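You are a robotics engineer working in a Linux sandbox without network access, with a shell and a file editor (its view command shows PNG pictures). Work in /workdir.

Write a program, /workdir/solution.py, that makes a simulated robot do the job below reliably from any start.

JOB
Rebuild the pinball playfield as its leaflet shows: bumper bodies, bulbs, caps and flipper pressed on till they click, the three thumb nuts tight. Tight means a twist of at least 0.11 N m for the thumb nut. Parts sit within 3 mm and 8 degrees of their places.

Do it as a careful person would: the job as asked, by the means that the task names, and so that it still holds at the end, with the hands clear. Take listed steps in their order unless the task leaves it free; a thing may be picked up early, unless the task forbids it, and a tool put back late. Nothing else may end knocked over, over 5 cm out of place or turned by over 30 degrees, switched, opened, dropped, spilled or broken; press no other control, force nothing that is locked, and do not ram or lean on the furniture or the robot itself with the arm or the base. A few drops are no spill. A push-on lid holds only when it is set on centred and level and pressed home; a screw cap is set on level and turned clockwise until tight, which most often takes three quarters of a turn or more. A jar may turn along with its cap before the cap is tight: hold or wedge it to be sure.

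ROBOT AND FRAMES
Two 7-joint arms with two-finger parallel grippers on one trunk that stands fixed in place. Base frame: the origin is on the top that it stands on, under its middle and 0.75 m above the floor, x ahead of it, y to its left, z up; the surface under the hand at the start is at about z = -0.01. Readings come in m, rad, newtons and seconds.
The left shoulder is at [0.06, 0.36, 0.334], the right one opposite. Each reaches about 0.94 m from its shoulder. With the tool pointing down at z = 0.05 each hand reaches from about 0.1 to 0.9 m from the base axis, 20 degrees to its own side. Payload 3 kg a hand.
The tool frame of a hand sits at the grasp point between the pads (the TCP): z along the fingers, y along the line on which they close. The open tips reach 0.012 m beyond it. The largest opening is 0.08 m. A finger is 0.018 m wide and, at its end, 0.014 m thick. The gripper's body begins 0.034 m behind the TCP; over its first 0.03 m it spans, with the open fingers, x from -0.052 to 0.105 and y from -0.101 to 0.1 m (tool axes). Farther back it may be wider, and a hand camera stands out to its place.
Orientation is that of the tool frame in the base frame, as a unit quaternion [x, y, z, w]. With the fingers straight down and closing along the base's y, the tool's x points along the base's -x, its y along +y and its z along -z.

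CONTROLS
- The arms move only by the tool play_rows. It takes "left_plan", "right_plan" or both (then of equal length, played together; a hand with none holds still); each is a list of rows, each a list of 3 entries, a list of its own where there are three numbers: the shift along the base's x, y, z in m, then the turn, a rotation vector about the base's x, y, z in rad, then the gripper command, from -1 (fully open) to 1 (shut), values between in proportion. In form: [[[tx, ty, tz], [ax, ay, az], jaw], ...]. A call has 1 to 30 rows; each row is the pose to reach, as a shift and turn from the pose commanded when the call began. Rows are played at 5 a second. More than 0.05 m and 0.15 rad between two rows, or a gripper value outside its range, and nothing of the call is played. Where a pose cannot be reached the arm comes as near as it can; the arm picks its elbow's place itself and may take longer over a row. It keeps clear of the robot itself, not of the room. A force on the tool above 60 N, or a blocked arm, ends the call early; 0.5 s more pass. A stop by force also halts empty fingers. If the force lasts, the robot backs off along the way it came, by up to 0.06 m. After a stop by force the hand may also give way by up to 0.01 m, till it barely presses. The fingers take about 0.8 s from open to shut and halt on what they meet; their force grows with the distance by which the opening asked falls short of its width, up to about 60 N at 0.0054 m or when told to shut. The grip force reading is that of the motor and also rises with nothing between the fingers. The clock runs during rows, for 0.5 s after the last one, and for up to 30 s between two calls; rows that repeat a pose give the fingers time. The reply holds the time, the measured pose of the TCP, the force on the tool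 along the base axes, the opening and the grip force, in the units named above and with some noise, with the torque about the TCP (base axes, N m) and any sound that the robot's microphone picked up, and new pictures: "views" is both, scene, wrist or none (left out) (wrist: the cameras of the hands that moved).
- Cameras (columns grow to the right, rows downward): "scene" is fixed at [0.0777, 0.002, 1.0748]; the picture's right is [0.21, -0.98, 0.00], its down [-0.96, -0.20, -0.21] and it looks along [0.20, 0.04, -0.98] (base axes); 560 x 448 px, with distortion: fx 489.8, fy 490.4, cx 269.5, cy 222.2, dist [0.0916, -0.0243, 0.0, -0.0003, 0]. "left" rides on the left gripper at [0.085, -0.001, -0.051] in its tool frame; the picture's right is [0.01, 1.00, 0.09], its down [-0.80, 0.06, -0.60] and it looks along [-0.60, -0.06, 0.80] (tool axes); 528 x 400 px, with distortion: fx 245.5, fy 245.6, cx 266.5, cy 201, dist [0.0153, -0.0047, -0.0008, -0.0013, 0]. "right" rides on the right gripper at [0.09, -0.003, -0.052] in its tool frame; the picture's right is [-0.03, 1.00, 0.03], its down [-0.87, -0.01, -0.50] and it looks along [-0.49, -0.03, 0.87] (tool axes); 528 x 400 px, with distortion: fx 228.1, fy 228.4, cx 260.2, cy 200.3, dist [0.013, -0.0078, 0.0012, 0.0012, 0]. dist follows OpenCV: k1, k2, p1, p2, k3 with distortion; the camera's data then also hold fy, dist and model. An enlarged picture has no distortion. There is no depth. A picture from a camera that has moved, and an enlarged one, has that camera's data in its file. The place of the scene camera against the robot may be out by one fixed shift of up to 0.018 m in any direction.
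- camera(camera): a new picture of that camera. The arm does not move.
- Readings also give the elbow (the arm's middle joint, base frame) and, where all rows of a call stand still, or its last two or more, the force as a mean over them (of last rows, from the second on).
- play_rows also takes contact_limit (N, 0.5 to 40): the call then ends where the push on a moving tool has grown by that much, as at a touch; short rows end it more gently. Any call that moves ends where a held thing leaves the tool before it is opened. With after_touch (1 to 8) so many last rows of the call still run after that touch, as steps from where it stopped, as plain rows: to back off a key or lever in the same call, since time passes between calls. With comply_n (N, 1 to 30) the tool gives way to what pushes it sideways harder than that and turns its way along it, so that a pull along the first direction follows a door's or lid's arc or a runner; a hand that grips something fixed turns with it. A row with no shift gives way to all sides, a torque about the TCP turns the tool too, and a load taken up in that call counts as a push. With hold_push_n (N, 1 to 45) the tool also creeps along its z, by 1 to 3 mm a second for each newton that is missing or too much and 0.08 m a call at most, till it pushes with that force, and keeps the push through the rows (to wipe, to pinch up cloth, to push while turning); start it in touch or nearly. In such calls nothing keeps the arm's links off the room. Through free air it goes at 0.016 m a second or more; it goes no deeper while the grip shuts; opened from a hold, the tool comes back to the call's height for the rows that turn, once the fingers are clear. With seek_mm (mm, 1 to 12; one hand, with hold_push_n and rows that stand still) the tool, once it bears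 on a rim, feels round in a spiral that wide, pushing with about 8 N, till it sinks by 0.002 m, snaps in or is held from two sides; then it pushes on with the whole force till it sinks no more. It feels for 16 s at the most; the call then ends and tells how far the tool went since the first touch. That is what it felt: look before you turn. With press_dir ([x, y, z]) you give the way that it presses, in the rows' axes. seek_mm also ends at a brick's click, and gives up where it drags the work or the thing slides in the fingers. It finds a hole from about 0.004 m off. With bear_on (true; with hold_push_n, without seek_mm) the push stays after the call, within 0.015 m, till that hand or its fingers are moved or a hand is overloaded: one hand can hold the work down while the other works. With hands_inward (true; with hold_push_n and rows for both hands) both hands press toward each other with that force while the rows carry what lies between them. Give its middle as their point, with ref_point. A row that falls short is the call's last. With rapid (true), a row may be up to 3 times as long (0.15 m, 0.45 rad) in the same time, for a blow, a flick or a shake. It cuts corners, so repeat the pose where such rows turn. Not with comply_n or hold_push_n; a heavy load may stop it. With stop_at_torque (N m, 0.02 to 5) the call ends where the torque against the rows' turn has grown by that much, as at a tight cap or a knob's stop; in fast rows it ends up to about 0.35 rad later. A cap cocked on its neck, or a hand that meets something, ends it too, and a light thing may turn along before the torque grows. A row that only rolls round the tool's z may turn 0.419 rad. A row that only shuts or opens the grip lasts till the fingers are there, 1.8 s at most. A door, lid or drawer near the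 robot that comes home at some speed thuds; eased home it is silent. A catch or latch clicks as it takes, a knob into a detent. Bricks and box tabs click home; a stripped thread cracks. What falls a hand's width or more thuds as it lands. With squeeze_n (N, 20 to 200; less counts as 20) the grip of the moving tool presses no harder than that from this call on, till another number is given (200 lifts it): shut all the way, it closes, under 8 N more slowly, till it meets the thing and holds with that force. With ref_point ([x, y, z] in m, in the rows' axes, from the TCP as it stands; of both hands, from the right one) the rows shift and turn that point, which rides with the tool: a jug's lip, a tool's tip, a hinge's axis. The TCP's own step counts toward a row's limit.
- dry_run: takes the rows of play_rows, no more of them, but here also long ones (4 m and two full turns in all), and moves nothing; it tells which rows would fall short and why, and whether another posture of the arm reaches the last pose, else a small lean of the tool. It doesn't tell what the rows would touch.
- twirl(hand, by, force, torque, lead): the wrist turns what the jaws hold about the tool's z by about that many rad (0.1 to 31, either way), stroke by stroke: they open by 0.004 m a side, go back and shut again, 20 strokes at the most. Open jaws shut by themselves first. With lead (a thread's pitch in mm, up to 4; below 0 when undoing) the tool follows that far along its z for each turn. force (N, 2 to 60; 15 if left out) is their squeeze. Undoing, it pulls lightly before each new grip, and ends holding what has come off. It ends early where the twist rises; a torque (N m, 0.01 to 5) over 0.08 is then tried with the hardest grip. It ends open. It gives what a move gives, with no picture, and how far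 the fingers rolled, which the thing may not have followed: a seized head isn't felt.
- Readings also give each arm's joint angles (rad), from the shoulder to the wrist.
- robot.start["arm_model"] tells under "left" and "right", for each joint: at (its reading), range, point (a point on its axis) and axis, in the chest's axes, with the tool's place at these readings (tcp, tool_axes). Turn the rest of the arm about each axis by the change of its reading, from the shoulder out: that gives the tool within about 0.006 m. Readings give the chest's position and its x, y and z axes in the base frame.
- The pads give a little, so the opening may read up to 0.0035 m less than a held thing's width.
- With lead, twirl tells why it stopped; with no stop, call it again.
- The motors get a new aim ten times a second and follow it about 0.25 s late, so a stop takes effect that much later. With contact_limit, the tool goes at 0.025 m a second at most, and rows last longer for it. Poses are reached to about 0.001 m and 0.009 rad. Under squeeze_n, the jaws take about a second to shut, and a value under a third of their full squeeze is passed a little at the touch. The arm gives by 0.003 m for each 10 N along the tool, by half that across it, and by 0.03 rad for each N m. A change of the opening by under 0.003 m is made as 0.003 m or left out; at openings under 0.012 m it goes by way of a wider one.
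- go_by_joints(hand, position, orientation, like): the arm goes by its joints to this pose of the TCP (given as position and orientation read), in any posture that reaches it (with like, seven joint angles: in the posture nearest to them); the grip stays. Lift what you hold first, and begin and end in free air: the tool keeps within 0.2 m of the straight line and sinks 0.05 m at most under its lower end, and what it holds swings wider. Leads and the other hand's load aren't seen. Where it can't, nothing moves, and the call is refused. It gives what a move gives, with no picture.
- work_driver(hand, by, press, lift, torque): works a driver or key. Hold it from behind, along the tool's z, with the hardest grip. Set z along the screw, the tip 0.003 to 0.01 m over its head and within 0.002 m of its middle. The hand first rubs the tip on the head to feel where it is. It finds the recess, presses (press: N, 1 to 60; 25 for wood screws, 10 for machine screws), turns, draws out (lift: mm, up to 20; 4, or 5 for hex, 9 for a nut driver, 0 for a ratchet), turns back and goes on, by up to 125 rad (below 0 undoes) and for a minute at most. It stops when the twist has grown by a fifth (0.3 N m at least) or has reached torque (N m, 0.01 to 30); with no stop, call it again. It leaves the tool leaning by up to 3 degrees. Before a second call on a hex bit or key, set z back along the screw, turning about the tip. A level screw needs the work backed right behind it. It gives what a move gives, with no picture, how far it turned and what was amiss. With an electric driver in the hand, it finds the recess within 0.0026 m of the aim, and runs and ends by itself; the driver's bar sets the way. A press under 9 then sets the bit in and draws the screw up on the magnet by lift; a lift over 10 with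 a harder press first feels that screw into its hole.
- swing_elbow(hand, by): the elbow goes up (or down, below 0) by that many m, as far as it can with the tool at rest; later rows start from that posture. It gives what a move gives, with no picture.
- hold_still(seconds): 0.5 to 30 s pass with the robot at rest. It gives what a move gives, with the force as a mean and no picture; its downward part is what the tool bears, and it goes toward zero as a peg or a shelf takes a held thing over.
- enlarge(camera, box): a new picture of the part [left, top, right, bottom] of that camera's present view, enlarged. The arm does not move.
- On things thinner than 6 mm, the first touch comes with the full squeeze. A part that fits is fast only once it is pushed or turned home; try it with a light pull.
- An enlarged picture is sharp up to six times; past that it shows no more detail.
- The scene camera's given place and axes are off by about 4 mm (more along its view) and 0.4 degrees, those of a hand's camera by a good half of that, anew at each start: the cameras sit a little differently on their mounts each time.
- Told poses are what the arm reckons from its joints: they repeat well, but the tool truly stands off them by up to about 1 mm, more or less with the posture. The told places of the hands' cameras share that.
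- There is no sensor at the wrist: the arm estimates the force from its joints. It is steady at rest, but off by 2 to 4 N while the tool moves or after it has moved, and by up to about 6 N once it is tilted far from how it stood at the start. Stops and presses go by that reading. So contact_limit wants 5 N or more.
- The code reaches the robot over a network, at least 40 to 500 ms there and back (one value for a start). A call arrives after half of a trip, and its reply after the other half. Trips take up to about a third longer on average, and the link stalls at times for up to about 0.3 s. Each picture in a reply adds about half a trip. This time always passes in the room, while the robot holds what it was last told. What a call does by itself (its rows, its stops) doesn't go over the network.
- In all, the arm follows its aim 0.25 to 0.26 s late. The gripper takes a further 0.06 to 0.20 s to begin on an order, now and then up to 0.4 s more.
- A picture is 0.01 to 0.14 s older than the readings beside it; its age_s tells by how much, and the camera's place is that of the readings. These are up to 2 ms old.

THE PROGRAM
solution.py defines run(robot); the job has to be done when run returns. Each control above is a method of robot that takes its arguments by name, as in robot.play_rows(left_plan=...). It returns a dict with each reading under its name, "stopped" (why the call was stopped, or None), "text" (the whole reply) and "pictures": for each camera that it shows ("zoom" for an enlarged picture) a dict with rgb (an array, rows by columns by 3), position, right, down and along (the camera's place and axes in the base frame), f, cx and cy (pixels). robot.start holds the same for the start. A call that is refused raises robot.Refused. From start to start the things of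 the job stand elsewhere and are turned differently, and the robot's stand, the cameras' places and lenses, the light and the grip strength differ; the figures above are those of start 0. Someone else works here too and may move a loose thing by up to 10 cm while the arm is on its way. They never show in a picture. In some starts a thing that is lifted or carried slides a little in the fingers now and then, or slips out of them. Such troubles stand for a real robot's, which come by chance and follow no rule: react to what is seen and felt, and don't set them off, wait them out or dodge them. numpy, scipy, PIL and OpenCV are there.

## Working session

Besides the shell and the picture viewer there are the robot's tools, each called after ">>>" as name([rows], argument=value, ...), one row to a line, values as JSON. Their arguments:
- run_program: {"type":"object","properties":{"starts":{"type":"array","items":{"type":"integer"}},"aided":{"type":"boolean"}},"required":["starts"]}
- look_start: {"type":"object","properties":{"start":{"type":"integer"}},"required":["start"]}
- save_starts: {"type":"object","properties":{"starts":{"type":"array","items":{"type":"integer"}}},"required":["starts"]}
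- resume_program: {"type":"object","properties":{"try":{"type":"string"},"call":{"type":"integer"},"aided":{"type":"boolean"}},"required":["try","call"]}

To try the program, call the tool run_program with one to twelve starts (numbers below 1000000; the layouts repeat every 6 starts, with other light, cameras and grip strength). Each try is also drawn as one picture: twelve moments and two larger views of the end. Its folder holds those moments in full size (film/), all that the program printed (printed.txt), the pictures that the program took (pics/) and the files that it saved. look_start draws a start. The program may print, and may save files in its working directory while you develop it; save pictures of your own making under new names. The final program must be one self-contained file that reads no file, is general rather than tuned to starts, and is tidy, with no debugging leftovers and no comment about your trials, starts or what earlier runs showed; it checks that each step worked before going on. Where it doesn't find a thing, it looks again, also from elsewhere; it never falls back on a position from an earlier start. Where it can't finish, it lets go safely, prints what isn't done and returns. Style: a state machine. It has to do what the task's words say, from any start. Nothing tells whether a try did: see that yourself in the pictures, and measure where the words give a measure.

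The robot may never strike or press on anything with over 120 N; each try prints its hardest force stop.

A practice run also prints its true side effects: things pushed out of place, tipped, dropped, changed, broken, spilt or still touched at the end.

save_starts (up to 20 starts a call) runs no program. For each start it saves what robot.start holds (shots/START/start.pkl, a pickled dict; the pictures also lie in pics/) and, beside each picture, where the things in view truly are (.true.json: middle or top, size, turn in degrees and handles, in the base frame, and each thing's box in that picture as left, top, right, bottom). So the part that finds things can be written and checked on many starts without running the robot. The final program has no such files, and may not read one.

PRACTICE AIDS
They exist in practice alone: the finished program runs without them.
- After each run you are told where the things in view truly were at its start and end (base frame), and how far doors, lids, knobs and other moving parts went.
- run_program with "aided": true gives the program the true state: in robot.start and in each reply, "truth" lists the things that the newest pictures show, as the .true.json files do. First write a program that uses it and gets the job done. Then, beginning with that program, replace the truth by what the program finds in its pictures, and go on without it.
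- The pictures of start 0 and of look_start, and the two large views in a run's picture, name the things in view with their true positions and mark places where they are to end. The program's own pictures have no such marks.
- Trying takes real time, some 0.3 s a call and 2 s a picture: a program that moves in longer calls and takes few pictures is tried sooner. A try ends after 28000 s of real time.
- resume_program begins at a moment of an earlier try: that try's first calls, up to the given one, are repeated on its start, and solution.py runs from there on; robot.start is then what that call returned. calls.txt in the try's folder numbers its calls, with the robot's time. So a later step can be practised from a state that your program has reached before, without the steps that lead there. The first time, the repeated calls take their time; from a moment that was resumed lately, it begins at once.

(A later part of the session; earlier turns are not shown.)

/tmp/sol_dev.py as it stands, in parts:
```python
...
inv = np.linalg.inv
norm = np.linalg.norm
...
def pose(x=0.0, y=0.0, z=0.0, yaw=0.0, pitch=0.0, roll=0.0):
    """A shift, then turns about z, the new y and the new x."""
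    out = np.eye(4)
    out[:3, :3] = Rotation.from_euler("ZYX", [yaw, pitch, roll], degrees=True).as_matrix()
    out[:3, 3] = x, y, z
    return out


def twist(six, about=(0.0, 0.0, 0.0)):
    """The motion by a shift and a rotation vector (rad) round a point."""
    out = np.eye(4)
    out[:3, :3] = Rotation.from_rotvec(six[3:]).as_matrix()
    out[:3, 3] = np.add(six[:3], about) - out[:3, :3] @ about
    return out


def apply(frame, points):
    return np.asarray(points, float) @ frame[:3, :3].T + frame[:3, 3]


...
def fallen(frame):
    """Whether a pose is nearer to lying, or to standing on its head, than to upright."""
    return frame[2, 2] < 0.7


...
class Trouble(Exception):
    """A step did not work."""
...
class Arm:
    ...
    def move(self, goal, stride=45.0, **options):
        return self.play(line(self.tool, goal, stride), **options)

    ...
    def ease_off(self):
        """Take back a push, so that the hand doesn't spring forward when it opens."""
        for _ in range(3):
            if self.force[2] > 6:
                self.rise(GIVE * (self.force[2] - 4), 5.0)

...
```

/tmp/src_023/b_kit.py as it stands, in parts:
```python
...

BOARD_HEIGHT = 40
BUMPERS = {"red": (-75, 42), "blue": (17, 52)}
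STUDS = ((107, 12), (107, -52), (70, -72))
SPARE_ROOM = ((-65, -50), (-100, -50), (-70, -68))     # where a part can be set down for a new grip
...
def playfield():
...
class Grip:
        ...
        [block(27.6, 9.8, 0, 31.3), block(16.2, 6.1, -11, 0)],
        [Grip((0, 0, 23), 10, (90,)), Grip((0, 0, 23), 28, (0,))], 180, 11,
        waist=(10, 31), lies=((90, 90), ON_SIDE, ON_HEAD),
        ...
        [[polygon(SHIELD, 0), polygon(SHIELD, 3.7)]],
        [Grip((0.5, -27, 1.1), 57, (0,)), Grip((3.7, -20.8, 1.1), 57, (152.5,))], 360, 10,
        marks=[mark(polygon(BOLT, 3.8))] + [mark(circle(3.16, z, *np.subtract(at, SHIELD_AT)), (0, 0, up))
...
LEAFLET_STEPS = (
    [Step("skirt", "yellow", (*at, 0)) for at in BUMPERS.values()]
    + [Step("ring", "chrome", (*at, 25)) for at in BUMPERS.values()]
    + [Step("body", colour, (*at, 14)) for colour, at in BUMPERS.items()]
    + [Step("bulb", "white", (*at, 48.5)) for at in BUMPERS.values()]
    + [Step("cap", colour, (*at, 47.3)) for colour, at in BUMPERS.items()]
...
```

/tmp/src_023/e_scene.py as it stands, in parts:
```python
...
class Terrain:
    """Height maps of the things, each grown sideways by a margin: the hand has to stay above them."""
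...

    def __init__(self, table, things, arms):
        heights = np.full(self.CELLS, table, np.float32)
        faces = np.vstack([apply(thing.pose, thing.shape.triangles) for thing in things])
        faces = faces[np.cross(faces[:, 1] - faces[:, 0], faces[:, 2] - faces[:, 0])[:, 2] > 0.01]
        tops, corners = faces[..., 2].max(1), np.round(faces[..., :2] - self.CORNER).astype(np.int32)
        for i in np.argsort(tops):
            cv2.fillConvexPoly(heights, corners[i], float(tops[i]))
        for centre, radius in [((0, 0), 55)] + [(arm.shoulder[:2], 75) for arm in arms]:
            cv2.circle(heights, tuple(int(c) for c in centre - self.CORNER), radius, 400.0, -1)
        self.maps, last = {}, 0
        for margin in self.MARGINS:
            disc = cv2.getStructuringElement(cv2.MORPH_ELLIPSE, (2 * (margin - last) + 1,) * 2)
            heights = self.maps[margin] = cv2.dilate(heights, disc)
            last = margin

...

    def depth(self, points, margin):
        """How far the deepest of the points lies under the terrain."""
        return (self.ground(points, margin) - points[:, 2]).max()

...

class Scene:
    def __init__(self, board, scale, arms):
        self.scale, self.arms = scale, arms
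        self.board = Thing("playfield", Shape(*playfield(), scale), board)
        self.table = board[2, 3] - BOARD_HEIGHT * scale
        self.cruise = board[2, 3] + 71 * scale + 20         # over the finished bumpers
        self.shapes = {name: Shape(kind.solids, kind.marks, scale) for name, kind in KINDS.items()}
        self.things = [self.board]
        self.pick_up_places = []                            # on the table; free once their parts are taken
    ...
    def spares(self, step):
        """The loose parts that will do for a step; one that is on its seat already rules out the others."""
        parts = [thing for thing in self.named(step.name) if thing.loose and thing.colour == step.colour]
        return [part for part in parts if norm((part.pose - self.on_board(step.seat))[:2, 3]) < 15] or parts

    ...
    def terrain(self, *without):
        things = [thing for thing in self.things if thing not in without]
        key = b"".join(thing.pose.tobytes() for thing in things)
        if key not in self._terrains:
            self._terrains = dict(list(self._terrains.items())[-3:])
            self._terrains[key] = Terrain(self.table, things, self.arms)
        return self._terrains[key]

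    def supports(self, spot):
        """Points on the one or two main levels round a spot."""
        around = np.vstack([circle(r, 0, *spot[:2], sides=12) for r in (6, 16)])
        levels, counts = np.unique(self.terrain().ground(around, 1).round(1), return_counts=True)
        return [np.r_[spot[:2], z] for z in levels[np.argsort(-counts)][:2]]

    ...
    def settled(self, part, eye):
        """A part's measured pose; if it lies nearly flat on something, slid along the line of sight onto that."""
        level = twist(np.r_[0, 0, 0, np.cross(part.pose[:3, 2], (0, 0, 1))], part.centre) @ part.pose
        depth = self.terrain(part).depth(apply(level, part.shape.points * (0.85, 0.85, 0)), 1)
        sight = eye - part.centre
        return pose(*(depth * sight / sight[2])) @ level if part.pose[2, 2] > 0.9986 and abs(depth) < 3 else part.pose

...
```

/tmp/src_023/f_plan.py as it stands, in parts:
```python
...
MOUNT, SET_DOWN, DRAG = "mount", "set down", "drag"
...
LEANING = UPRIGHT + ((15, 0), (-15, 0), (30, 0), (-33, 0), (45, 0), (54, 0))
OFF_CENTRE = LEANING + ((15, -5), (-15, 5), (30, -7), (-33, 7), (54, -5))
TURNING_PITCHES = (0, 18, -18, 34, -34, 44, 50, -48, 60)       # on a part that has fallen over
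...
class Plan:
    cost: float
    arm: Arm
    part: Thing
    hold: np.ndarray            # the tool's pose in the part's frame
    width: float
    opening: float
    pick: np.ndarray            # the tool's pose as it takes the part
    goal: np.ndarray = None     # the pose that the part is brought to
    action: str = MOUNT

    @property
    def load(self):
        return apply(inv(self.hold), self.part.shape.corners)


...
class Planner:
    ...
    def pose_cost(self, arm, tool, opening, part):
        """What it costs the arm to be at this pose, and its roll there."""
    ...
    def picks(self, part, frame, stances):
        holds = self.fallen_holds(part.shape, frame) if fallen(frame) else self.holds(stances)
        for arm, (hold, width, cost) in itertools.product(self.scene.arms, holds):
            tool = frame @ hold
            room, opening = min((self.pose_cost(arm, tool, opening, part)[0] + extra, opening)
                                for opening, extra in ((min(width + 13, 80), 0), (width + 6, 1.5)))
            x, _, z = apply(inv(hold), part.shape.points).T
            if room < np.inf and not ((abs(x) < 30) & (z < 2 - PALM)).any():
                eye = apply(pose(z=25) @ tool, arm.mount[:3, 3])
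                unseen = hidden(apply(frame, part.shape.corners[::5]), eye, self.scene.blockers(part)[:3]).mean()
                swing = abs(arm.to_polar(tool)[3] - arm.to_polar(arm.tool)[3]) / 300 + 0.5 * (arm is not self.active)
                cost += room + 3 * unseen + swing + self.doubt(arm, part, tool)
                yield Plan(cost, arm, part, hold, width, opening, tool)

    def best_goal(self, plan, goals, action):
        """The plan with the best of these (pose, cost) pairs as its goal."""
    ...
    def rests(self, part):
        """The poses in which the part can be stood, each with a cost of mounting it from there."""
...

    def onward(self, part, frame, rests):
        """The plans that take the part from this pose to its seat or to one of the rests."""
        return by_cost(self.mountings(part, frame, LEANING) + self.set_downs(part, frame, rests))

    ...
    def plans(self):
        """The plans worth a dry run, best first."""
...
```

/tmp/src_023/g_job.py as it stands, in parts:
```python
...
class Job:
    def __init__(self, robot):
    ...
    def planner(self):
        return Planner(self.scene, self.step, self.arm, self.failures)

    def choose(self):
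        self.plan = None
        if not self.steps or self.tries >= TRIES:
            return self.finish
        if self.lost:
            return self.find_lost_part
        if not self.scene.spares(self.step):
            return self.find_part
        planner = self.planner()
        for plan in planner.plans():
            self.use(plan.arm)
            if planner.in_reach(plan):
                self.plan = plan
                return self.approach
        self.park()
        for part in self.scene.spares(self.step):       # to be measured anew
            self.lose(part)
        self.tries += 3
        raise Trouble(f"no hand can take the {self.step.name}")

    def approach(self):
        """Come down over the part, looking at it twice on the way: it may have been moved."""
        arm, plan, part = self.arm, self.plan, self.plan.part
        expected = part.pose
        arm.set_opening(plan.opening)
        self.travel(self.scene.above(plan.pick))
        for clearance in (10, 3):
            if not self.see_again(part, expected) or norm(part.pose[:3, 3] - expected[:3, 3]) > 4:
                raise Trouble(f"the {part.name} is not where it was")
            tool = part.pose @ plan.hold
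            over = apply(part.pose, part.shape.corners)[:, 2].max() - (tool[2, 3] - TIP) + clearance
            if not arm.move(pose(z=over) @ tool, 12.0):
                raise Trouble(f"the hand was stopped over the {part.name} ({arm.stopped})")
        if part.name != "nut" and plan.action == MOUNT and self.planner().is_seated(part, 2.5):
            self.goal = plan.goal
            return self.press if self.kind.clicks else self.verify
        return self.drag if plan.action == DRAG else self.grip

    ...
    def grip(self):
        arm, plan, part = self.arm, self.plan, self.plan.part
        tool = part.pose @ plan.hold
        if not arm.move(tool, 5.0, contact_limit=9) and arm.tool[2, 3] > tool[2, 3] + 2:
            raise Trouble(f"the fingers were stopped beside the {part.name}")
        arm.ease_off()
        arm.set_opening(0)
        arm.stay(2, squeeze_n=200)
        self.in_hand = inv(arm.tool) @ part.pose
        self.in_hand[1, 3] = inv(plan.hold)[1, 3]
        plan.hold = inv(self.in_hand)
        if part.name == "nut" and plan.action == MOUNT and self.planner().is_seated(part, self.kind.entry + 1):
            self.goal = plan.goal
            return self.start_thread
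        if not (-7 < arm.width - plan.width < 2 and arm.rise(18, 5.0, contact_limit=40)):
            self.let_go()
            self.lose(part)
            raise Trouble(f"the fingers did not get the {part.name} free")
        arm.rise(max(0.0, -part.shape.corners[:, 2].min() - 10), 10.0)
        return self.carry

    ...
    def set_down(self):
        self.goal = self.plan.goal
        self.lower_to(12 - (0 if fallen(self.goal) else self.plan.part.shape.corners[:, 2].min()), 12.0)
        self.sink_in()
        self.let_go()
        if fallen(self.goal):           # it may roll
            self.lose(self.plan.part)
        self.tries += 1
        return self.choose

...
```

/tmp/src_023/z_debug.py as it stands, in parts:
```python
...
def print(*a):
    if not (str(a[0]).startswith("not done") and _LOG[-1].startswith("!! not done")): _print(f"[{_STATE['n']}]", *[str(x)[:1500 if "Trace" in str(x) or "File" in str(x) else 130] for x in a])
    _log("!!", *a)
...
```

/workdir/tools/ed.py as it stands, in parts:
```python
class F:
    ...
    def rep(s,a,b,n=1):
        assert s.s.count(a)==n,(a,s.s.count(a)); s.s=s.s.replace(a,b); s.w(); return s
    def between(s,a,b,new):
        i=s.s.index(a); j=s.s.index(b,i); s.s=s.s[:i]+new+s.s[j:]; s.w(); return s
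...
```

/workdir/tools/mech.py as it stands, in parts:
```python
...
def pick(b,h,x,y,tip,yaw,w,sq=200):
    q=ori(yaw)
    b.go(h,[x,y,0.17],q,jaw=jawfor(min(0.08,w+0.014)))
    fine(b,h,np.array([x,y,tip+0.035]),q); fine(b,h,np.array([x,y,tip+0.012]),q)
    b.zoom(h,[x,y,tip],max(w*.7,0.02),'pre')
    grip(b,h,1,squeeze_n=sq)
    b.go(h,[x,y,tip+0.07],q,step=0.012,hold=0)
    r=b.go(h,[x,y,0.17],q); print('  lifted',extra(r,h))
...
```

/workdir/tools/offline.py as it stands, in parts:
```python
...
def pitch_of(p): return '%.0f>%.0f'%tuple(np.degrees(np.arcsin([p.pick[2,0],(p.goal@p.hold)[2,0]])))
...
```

View /tmp/v.png

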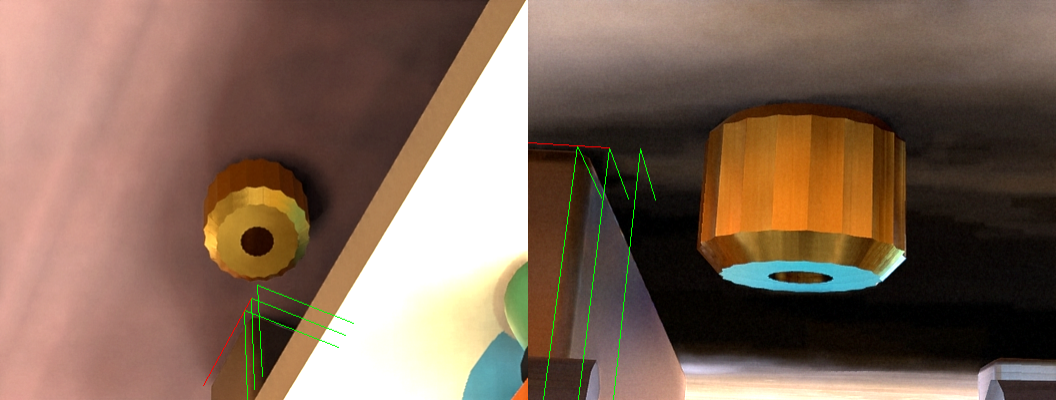

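```bash
cd /workdir/tools; cat > t_.py <<'E'
from ed import F
F('b_kit.py').rep("BOARD_HEIGHT = 40\n","BOARD_HEIGHT = 40\nHOLLOW = (115, 100, -12)                                # the room under it: half its width and depth, and its top\n")
e=F('e_scene.py')
e.rep("""    def __init__(self, table, things, arms):
        heights = np.full(self.CELLS, table, np.float32)
""","""    def __init__(self, scene, things):
        self.scene = scene
        heights = np.full(self.CELLS, scene.table, np.float32)
""")
e.rep("for arm in arms]:","for arm in scene.arms]:")
e.rep("Terrain(self.table, things, self.arms)","Terrain(self, things)")
e.between("    def depth(self, points, margin):","class Scene:",'''    def depth(self, points, margin, hollow=False):
        """How far the deepest of the points lies under the terrain; with hollow, they may be under the playfield."""
        ground = self.ground(points, margin)
        if hollow:
            ground[self.scene.in_hollow(points, margin)] = self.scene.table
        return (ground - points[:, 2]).max()

    def hand_depth(self, arm, tool, opening, margin, hollow=False):
        finger = arm.finger_points + (0, opening / 2, 0)
        return max(self.depth(apply(tool, np.r_[finger, finger * (1, -1, 1)]), margin, hollow),
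                   self.depth(apply(tool, arm.body_points), margin) + 1 + margin / 2)

    def tightness(self, arm, tool, opening, hollow=False):
        """A cost that grows as the hand has less room and is infinite where it has none."""
        for margin in sorted(self.MARGINS, reverse=True):
            if self.hand_depth(arm, tool, opening, margin, hollow) <= 0:
                return self.MARGINS[margin]
        return np.inf


''')
e.rep('''    def supports(self, spot):''','''    def in_hollow(self, points, margin):
        """Which of the points lie in the room under the playfield or at its mouth, with a margin to spare."""
        (x, y, z), (width, depth, top) = apply(inv(self.board.pose), points).T, self.scale * np.array(HOLLOW)
        return (abs(x) < width - margin) & (abs(y) < depth + margin + 2) & (z < top - margin)

    def way_out(self, shape, frame):
        """The shift that takes a part well clear of the playfield's edge, if it lies at or under that."""
        corners = apply(frame, shape.corners)
        if not self.in_hollow(corners, 1).any():
            return np.zeros(3)
        y = apply(inv(self.board.pose), corners)[:, 1]
        return self.board.pose[:3, 1] * np.sign(y.mean()) * (self.scale * HOLLOW[1] + 12 - abs(y).min())

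    def supports(self, spot):''')
e.rep('''"""A part's measured pose; if it lies nearly flat on something, slid along the line of sight onto that."""''','''"""A part's measured pose; if it lies about flat on something, slid along the line of sight onto that."""''')
f=F('f_plan.py')
f.rep("OFF_CENTRE = LEANING + ((15, -5), (-15, 5), (30, -7), (-33, 7), (54, -5))","OFF_CENTRE = LEANING + ((15, -5), (-15, 5), (-25, 4), (-25, 7), (30, -4), (30, -7), (-33, 7), (40, -7), (54, -5))")
f.rep("    pick: np.ndarray            # the tool's pose as it takes the part","    pick: np.ndarray            # the tool's pose once it has come down to take the part")
f.between("        for arm, (hold, width, cost) in itertools.product(self.scene.arms, holds):","            x, _, z = apply(inv(hold)","""        way_out, terrain = self.scene.way_out(part.shape, frame), self.scene.terrain(part)
        for arm, (hold, width, cost) in itertools.product(self.scene.arms, holds):
            tool, openings = frame @ hold, {min(width + 13, 80): 0, width + 6: 1.5}
            if way_out.any() and abs(way_out @ tool[:3, 1]) < 0.6 * norm(way_out):    # come down outside, and slide in
                for opening in openings:
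                    openings[opening] += terrain.tightness(arm, tool, opening, hollow=True)
                slide = np.cross(tool[:3, 1], (0, 0, 1))
                tool = pose(*(slide * (way_out @ way_out) / (slide @ way_out))) @ tool
            room, opening = min((self.pose_cost(arm, tool, opening, part)[0] + extra, opening)
                                for opening, extra in openings.items())
""")
f.rep('''    def onward(self, part, frame, rests):''','''    def put_aside(self, plan):
        """The plan changed to stand the held part somewhere; it leans as it is let go if the hand needs that."""
        shape, goals = plan.part.shape, []
        for (rest, cost), lean in itertools.product(self.rests(plan.part), 0.12 * np.arange(-5, 6)):
            frame = rest @ twist(np.r_[0, 0, 0, lean * plan.hold[:3, 1]], shape.centre)
            lift = apply(rest, shape.corners)[:, 2].min() - apply(frame, shape.corners)[:, 2].min()
            goals.append((pose(z=lift) @ frame, cost + 70 * abs(lean)))
        return self.best_goal(plan, goals, SET_DOWN)

    def onward(self, part, frame, rests):''')
g=F('g_job.py')
g.rep("""            tool = part.pose @ plan.hold
            over = apply""","""            tool = part.pose @ inv(expected) @ plan.pick
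            over = apply""")
g.rep("""                raise Trouble(f"the hand was stopped over the {part.name} ({arm.stopped})")
""","""                raise Trouble(f"the hand was stopped over the {part.name} ({arm.stopped})")
        plan.pick = tool
""")
g.rep("""        tool = part.pose @ plan.hold
        if not arm.move(tool, 5.0, contact_limit=9) and arm.tool[2, 3] > tool[2, 3] + 2:
            raise Trouble(f"the fingers were stopped beside the {part.name}")
        arm.ease_off()
""","""        way_out = self.scene.way_out(part.shape, part.pose)
        if not arm.move(plan.pick, 5.0, contact_limit=9) and arm.tool[2, 3] > plan.pick[2, 3] + 2:
            raise Trouble(f"the fingers were stopped beside the {part.name}")
        arm.ease_off()
        if way_out.any():
            arm.move(part.pose @ plan.hold, 2.0, contact_limit=7)
""")
g.rep("""            return self.start_thread
        if not (-7 <""","""            return self.start_thread
        if way_out.any():
            arm.move(pose(*way_out[:2], 1.5) @ arm.tool, 2.0, contact_limit=15)
        if not (-7 <""")
g.rep("""        planner = self.planner()
        plan = planner.best_goal(self.plan, planner.rests(self.plan.part), SET_DOWN)
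""","""        plan = self.planner().put_aside(self.plan)
""")
g.rep("        if fallen(self.goal):           # it may roll","        if self.goal[2, 2] < 0.999:     # it may rock or roll")
b=F('b_kit.py')
b.rep("[Grip((0.5, -27, 1.1), 57, (0,)), Grip((3.7, -20.8, 1.1), 57, (152.5,))]","[Grip((3.7, -20.8, 0.6), 57, (152.5,)), Grip((0.5, -27, 1.1), 57, (0,))]")
b.rep("[Grip((0, 0, 23), 10, (90,)), Grip((0, 0, 23), 28, (0,))], 180, 11,","[Grip((0, 0, 15), 10, (90,)), Grip((0, 0, 23), 10, (90,)), Grip((0, 0, 23), 28, (0,))], 180, 11,")
E
python3 t_.py; cat > t_.py <<'E'
from offline import *
sc,s=load('023_29',646); part=sc.spares(LEAFLET_STEPS[18])[0]; T0=part.pose
def show():
    t=time.time(); P=Planner(sc,LEAFLET_STEPS[18],sc.arms[0],[]); ps=list(P.plans())
    if not ps: return 'NONE'
    p=ps[0]; return f'{len(ps)}:{p.arm.name[0]}{p.cost:.0f}/p{pitch_of(p).split(">")[0]}/s{norm(apply(p.hold,(0,0,4))[:2]):.0f}'+('D' if p.action==DRAG else '')
print(show())
for x in (-60,60,95,110):
    print(x,end=': ')
    for d in (20,14,10,6,3,0,-4,-8):
        part.pose=sc.board.pose@pose(x*sc.scale,-100*sc.scale-d,-40*sc.scale); print(d,show(),end=' | ')
    print()
E
python3 t_.py; awk 'length>120{print FILENAME": "FNR": "length}' ../src/[0a-y]_*.py
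```

```text
3:l27/p-25/s7
-60: 20 27:r5/p-0/s0 | 14 18:r16/p-15/s5 | 10 12:r16/p-15/s5 | 6 7:r19/p-25/s4 | 3 3:r22/p45/s0 | 0 3:r26/p30/s7 | -4 1:r33/p40/s7 | -8 NONE | 
60: 20 21:l14/p30/s0 | 14 14:l19/p15/s5 | 10 14:l19/p30/s0 | 6 6:l19/p-25/s4 | 3 4:l22/p30/s4 | 0 4:l25/p30/s7 | -4 NONE | -8 NONE | 
95: 20 15:l14/p30/s0 | 14 9:l19/p-25/s4 | 10 6:l22/p-25/s7 | 6 NONE | 3 NONE | 0 NONE | -4 NONE | -8 NONE | 
110: 20 16:l14/p30/s0 | 14 11:l19/p-25/s4 | 10 6:l22/p-25/s7 | 6 NONE | 3 NONE | 0 NONE | -4 NONE | -8 NONE | 
../src/e_scene.py: 134: 121
```

```bash
cd /workdir && wc -l src/*.py && awk 'length>120 {print FILENAME": "FNR}' src/*.py && diff -rq src /tmp/src_023; ls tools runs | head -80
```

```text
     7 src/0_head.py
   164 src/a_geom.py
   153 src/b_kit.py
   189 src/c_vision.py
   202 src/d_arm.py
   166 src/e_scene.py
   251 src/f_plan.py
   722 src/g_job.py
   109 src/z_debug.py
  1963 total
src/e_scene.py: 134
src/z_debug.py: 10
src/z_debug.py: 23
src/z_debug.py: 29
src/z_debug.py: 30
src/z_debug.py: 31
src/z_debug.py: 32
src/z_debug.py: 33
src/z_debug.py: 46
src/z_debug.py: 47
src/z_debug.py: 49
src/z_debug.py: 54
src/z_debug.py: 59
src/z_debug.py: 60
src/z_debug.py: 69
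src/z_debug.py: 71
src/z_debug.py: 73
src/z_debug.py: 80
src/z_debug.py: 89
src/z_debug.py: 92
src/z_debug.py: 96
src/z_debug.py: 100
src/z_debug.py: 108
Files src/b_kit.py and /tmp/src_023/b_kit.py differ
Files src/e_scene.py and /tmp/src_023/e_scene.py differ
Files src/f_plan.py and /tmp/src_023/f_plan.py differ
Files src/g_job.py and /tmp/src_023/g_job.py differ
runs:
002_start1
003_start0
004_start0
005_start0
006_start0
007_start2
008_start0
009_start0
009_start1
009_start2
009_start3
009_start4
009_start5
010_start0
010_start2
010_start4
010_start5
011_start0
011_start1
011_start2
011_start3
011_start4
011_start5
012_start2
013_start2
014_start12
014_start13
014_start14
014_start15
014_start16
014_start17
015_start14
016_start14
017_start14
018_start17
018_start18
018_start19
018_start20
018_start21
018_start22
018_start23
018_start24
018_start25
018_start26
018_start27
018_start28
019_start25
020_start0
020_start3
021_start0
021_start4
022_start19
022_start20
022_start21
022_start22
022_start23
022_start25
023_start29
023_start30
023_start31
023_start32
023_start33
023_start34
023_start35
023_start36
023_start37
023_start38
023_start39
023_start40

tools:
base.py
build.py
bundle.py
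dev.py
ed.py
edge.py
fall.py
fitboard.py
```

```bash
cd /workdir && cat src/0_head.py src/b_kit.py
```

```text
"""Rebuild the pinball playfield in the order of its leaflet.

The hand cameras find the playfield, are calibrated on its print, and then find the parts by fitting their
shapes to the edges in the pictures. A state machine takes each part through plan, approach, grip, carry,
align, insert, press or tighten, and verify. Lengths are in millimetres and angles in degrees, unless
a name or comment says otherwise.
"""
# ---------------------------------------------------------------------------
# The kit at its nominal size; the true size is measured at each start.
# Playfield frame: from the middle of its top, x to the right, y toward the bumpers.
# ---------------------------------------------------------------------------

BOARD_HEIGHT = 40
HOLLOW = (115, 100, -12)                                # the room under it: half its width and depth, and its top
BUMPERS = {"red": (-75, 42), "blue": (17, 52)}
STUDS = ((107, 12), (107, -52), (70, -72))
SPARE_ROOM = ((-65, -50), (-100, -50), (-70, -68))     # where a part can be set down for a new grip
EDGE_ROOM = ((-120, -60), (-90, -85), (-55, -85))       # and where a leaning hand can hang over the edge
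SLOT, SHAFT, FLIPPER_YAW = (95, 70), (26, -56), 200


def bat(grow, z, at=(0, 0)):
    """The flipper's outline round its pivot."""
    a = np.arccos(5.5 / 46)
    ends = ((46, 5.5 + grow, np.linspace(-a, a, 9)), (0, 11 + grow, np.linspace(a, 2 * np.pi - a, 15)))
    line = polygon([(x + r * np.cos(t), r * np.sin(t)) for x, r, arc in ends for t in arc], z)
    return apply(pose(*at, yaw=FLIPPER_YAW), line)


def wave(level, height, length, crest, spans):
    lines = [np.arange(*span, 2.0) for span in spans]
    return [mark(np.c_[x, level + height * np.cos(2 * np.pi * (x - crest) / length), 0 * x], closed=False)
            for x in lines]


def playfield():
    solids = [block(270, 200, -12, 0), block(8.1, 8.1, 0, 11.8, SHAFT) + [rect(5.7, 5.7, 13, *SHAFT)]]
    lines = [rect(36.4, 18.5, 0, *SLOT), rect(16.8, 6.55, 0, *SLOT), bat(2.25, 0, SHAFT), bat(4, 0, SHAFT)]
    for x, y in BUMPERS.values():
        solids += [block(16.9, 12.3, 0, 11.3, (x, y)), lathe((6, 11.3), (6, 47), (5, 48), at=(x, y))]
        lines += [circle(r, 0, x + 0.1, y - 0.15, 72) for r in (41.2, 37.9, 26.15)]
        lines += [circle(3, 0, x - 21.5, y), circle(3, 0, x + 21.5, y), circle(3.2, 48, x, y)]
    for at in STUDS:
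        solids.append(lathe((2.3, 0), (2.3, 26), (2.7, 27.5), (2.7, 35), (1.9, 36), at=at))
        lines.append(circle(9.15, 0, *at))
    lines += [circle(r, 0, x, -52) for x in (-111.85, -83.9, -55.95) for r in (11.5, 10.15)]
    waves = (wave(0.05, 5.95, 89.92, 22.5, [(-134, -84), (-60, 99)])
             + wave(-31.93, 4.98, 67.46, 23.62, [(-50, 134)])
             + wave(-71.79, 3.97, 53.98, -51.24, [(-134, -30), (20, 60), (80, 134)]))
    return solids, [mark(line) for line in lines] + waves


TRAY = [block(170, 60, 0, 56, (0, 75)), block(170, 32, 0, 18), block(170, 40, 0, 5.5, (0, 30)),
        block(59.5, 7.7, 0, 9.7, (-30, -65)), block(59.5, 7.7, 0, 9.7, (-30, -115)),
        block(7.7, 100, 0, 3.7, (-18, -64))]
TRAY_SLOTS = {"ring": ((-45, 75, 56), (45, 75, 56)), "bulb": ((-70, 0, 18), (-25, 0, 18)), "target": ((45, 0, 18),)}
LEAFLET = [[rect(400, 2, z, 0, 0.57 * z) for z in np.linspace(0, 248, 63)]]


@dataclass
class Grip:
    at: tuple           # the point between the finger tips
    width: float
    across: tuple       # the directions along which the fingers may close


@dataclass
class Kind:
    solids: list
    grips: list
    period: int         # the turn after which the part fits its seat again
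    entry: float        # how far above its seat the part first meets what guides it
    clicks: bool = False
    hollow: float = 0   # the opening at which the finger tips bear on its top
    waist: tuple = ()   # the heights between which it is gripped when it has fallen over
    lies: tuple = ()    # how it may lie then
    marks: list = field(default_factory=list)


ROUND = 15
ANY_WAY = tuple(range(0, 180, ROUND))
UNDER = (0, 0, -1)
ON_FOOT, ON_SIDE, ON_HEAD = (0, 0), (90, 0), (180, 0)
SHIELD = ((-28.1, -52.9), (-2.8, -52.9), (28.9, -33.9), (28.9, 53), (9.9, 53), (-28.1, -19.9))
SHIELD_AT = (88, -30)
BOLT = ((15.9, 33.1), (-7.5, -6.3), (0.8, -4), (-2.4, -31), (12.3, 4.5), (4.1, 2.2))

KINDS = {
    "skirt": Kind(
        [lathe((28.9, 0), (28.9, 3.4)), lathe((14.83, 3.4), (14.83, 13.5))],
        [Grip((0, 0, 6.5), 30, ANY_WAY), Grip((0, 0, 8.5), 30, ANY_WAY)], 180, 48,
        marks=[mark(rect(17.8, 13.2, 13.5)), mark(rect(17.8, 13.2, 0), UNDER)]
        + [mark(circle(3.25, z, x), (0, 0, up)) for x in (-21.5, 21.5) for z, up in ((3.4, 1), (0, -1))]),
    "ring": Kind(
        [lathe((16.45, 0), (26.5, 0), (28, 1.5), (28, 7.8), (26.5, 8.7), (16.45, 4), (16.45, 0.1))]
        + [lathe((1, -51.6), (2.3, -49.3), (2.3, 0), at=(x, 0)) for x in (-21.5, 21.5)],
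        [Grip((0, 0, 2), 56, ANY_WAY)], 180, 31, waist=(1.5, 7.8), lies=((63, 90), ON_HEAD)),
    "body": Kind(
        [lathe((14.9, 0), (14.9, 22.5)),
         lathe((14.9, 22.5), (24, 29), (24, 37.8), (23, 38.85), (21.45, 38.85), (21.45, 31), (6.43, 29))],
        [Grip((0, 0, 28), 48, ANY_WAY)], ROUND, 34, clicks=True, hollow=32,
        waist=(29, 37.8), lies=((72.6, 0), ON_HEAD),
        marks=[mark(circle(6.43, 29)), mark(circle(6.43, 0), UNDER)]),
    "bulb": Kind(
        [lathe((1.7, -8.7), (2.94, -7.5), (2.94, 0)),
         lathe((5.9, 0), (5.9, 11.4), (5.4, 13.5), (4.4, 15.2), (2.4, 16.9), (0.1, 17.7))],
        [Grip((0, 0, 7), 12, ANY_WAY)], ROUND, 9, clicks=True, waist=(0, 12), lies=(ON_SIDE,)),
    "cap": Kind(
        [lathe((21, 20), (25, 0), (28, 0), (28, 17.85), (25.5, 23.1))],
        [Grip((0, 0, 7), 56, ANY_WAY)], ROUND, 6, clicks=True, waist=(0, 17.8), lies=(ON_SIDE, ON_HEAD),
        marks=[mark(circle(22.25, 23.1)), mark(circle(6, 23.1))]),
    "target": Kind(
        [block(27.6, 9.8, 0, 31.3), block(16.2, 6.1, -11, 0)],
        [Grip((0, 0, 15), 10, (90,)), Grip((0, 0, 23), 10, (90,)), Grip((0, 0, 23), 28, (0,))], 180, 11,
        waist=(10, 31), lies=((90, 90), ON_SIDE, ON_HEAD),
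        marks=[mark(apply(pose(0, 4.95 * side, 15.6, roll=90), circle(r, 0)), (0, side, 0))
               for r in (11.95, 8.5, 4.55) for side in (-1, 1)]),
    "flipper": Kind(
        [[bat(grow, z) for grow, z in ((0.3, 0), (0.3, 13.7), (0.45, 13.71), (0.45, 19), (0.3, 19.01), (0.3, 21.3))]],
        [Grip((-19, -6.9, 8), 63.5, (20,)), Grip((-2, -0.7, 8), 23, (110,))], 360, 13, clicks=True,
        waist=(5, 21), lies=((90, 117), (90, 283), ON_HEAD),
        marks=[mark(rect(8.6, 8.6, 0), UNDER)]),
    "post": Kind(
        [lathe((8, 0), (8, 3.1), (6.4, 13.85), (8.36, 16.9), (6.56, 18.5), (8, 24.2), (8, 26))],
        [Grip((0, 0, 13), 16, ANY_WAY)], ROUND, 36, waist=(15, 26), lies=(ON_SIDE, ON_HEAD),
        marks=[mark(circle(2.8, 26)), mark(circle(3.5, 0), UNDER)]),
    "shield": Kind(
        [[polygon(SHIELD, 0), polygon(SHIELD, 3.7)]],
        [Grip((3.7, -20.8, 0.6), 57, (152.5,)), Grip((0.5, -27, 1.1), 57, (0,))], 360, 10,
        marks=[mark(polygon(BOLT, 3.8))] + [mark(circle(3.16, z, *np.subtract(at, SHIELD_AT)), (0, 0, up))
                                          for at in STUDS for z, up in ((3.7, 1), (0, -1))]),
    "nut": Kind(
        [lathe((7.2, 0), (8.85, 1.6), (8.85, 11), (6.85, 13.1))],
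        [Grip((0, 0, 4), 18, ANY_WAY)], ROUND, 7, waist=(1.6, 11), lies=(ON_SIDE, ON_HEAD),
        marks=[mark(circle(2.76, 13.1)), mark(circle(2.76, 0), UNDER)]),
}


@dataclass
class Step:
    name: str
    colour: str
    seat: tuple         # where the part belongs on the playfield

    def __str__(self):
        return f"{self.colour} {self.name} at {self.seat[:2]}"


LEAFLET_STEPS = (
    [Step("skirt", "yellow", (*at, 0)) for at in BUMPERS.values()]
    + [Step("ring", "chrome", (*at, 25)) for at in BUMPERS.values()]
    + [Step("body", colour, (*at, 14)) for colour, at in BUMPERS.items()]
    + [Step("bulb", "white", (*at, 48.5)) for at in BUMPERS.values()]
    + [Step("cap", colour, (*at, 47.3)) for colour, at in BUMPERS.items()]
    + [Step("target", "purple", (*SLOT, 0)), Step("flipper", "white", (*SHAFT, 1))]
    + [Step("post", "green", (*at, 0)) for at in STUDS]
    + [Step("shield", "orange", (*SHIELD_AT, 26))]
    + [Step("nut", "brass", (*at, 30)) for at in STUDS])
```

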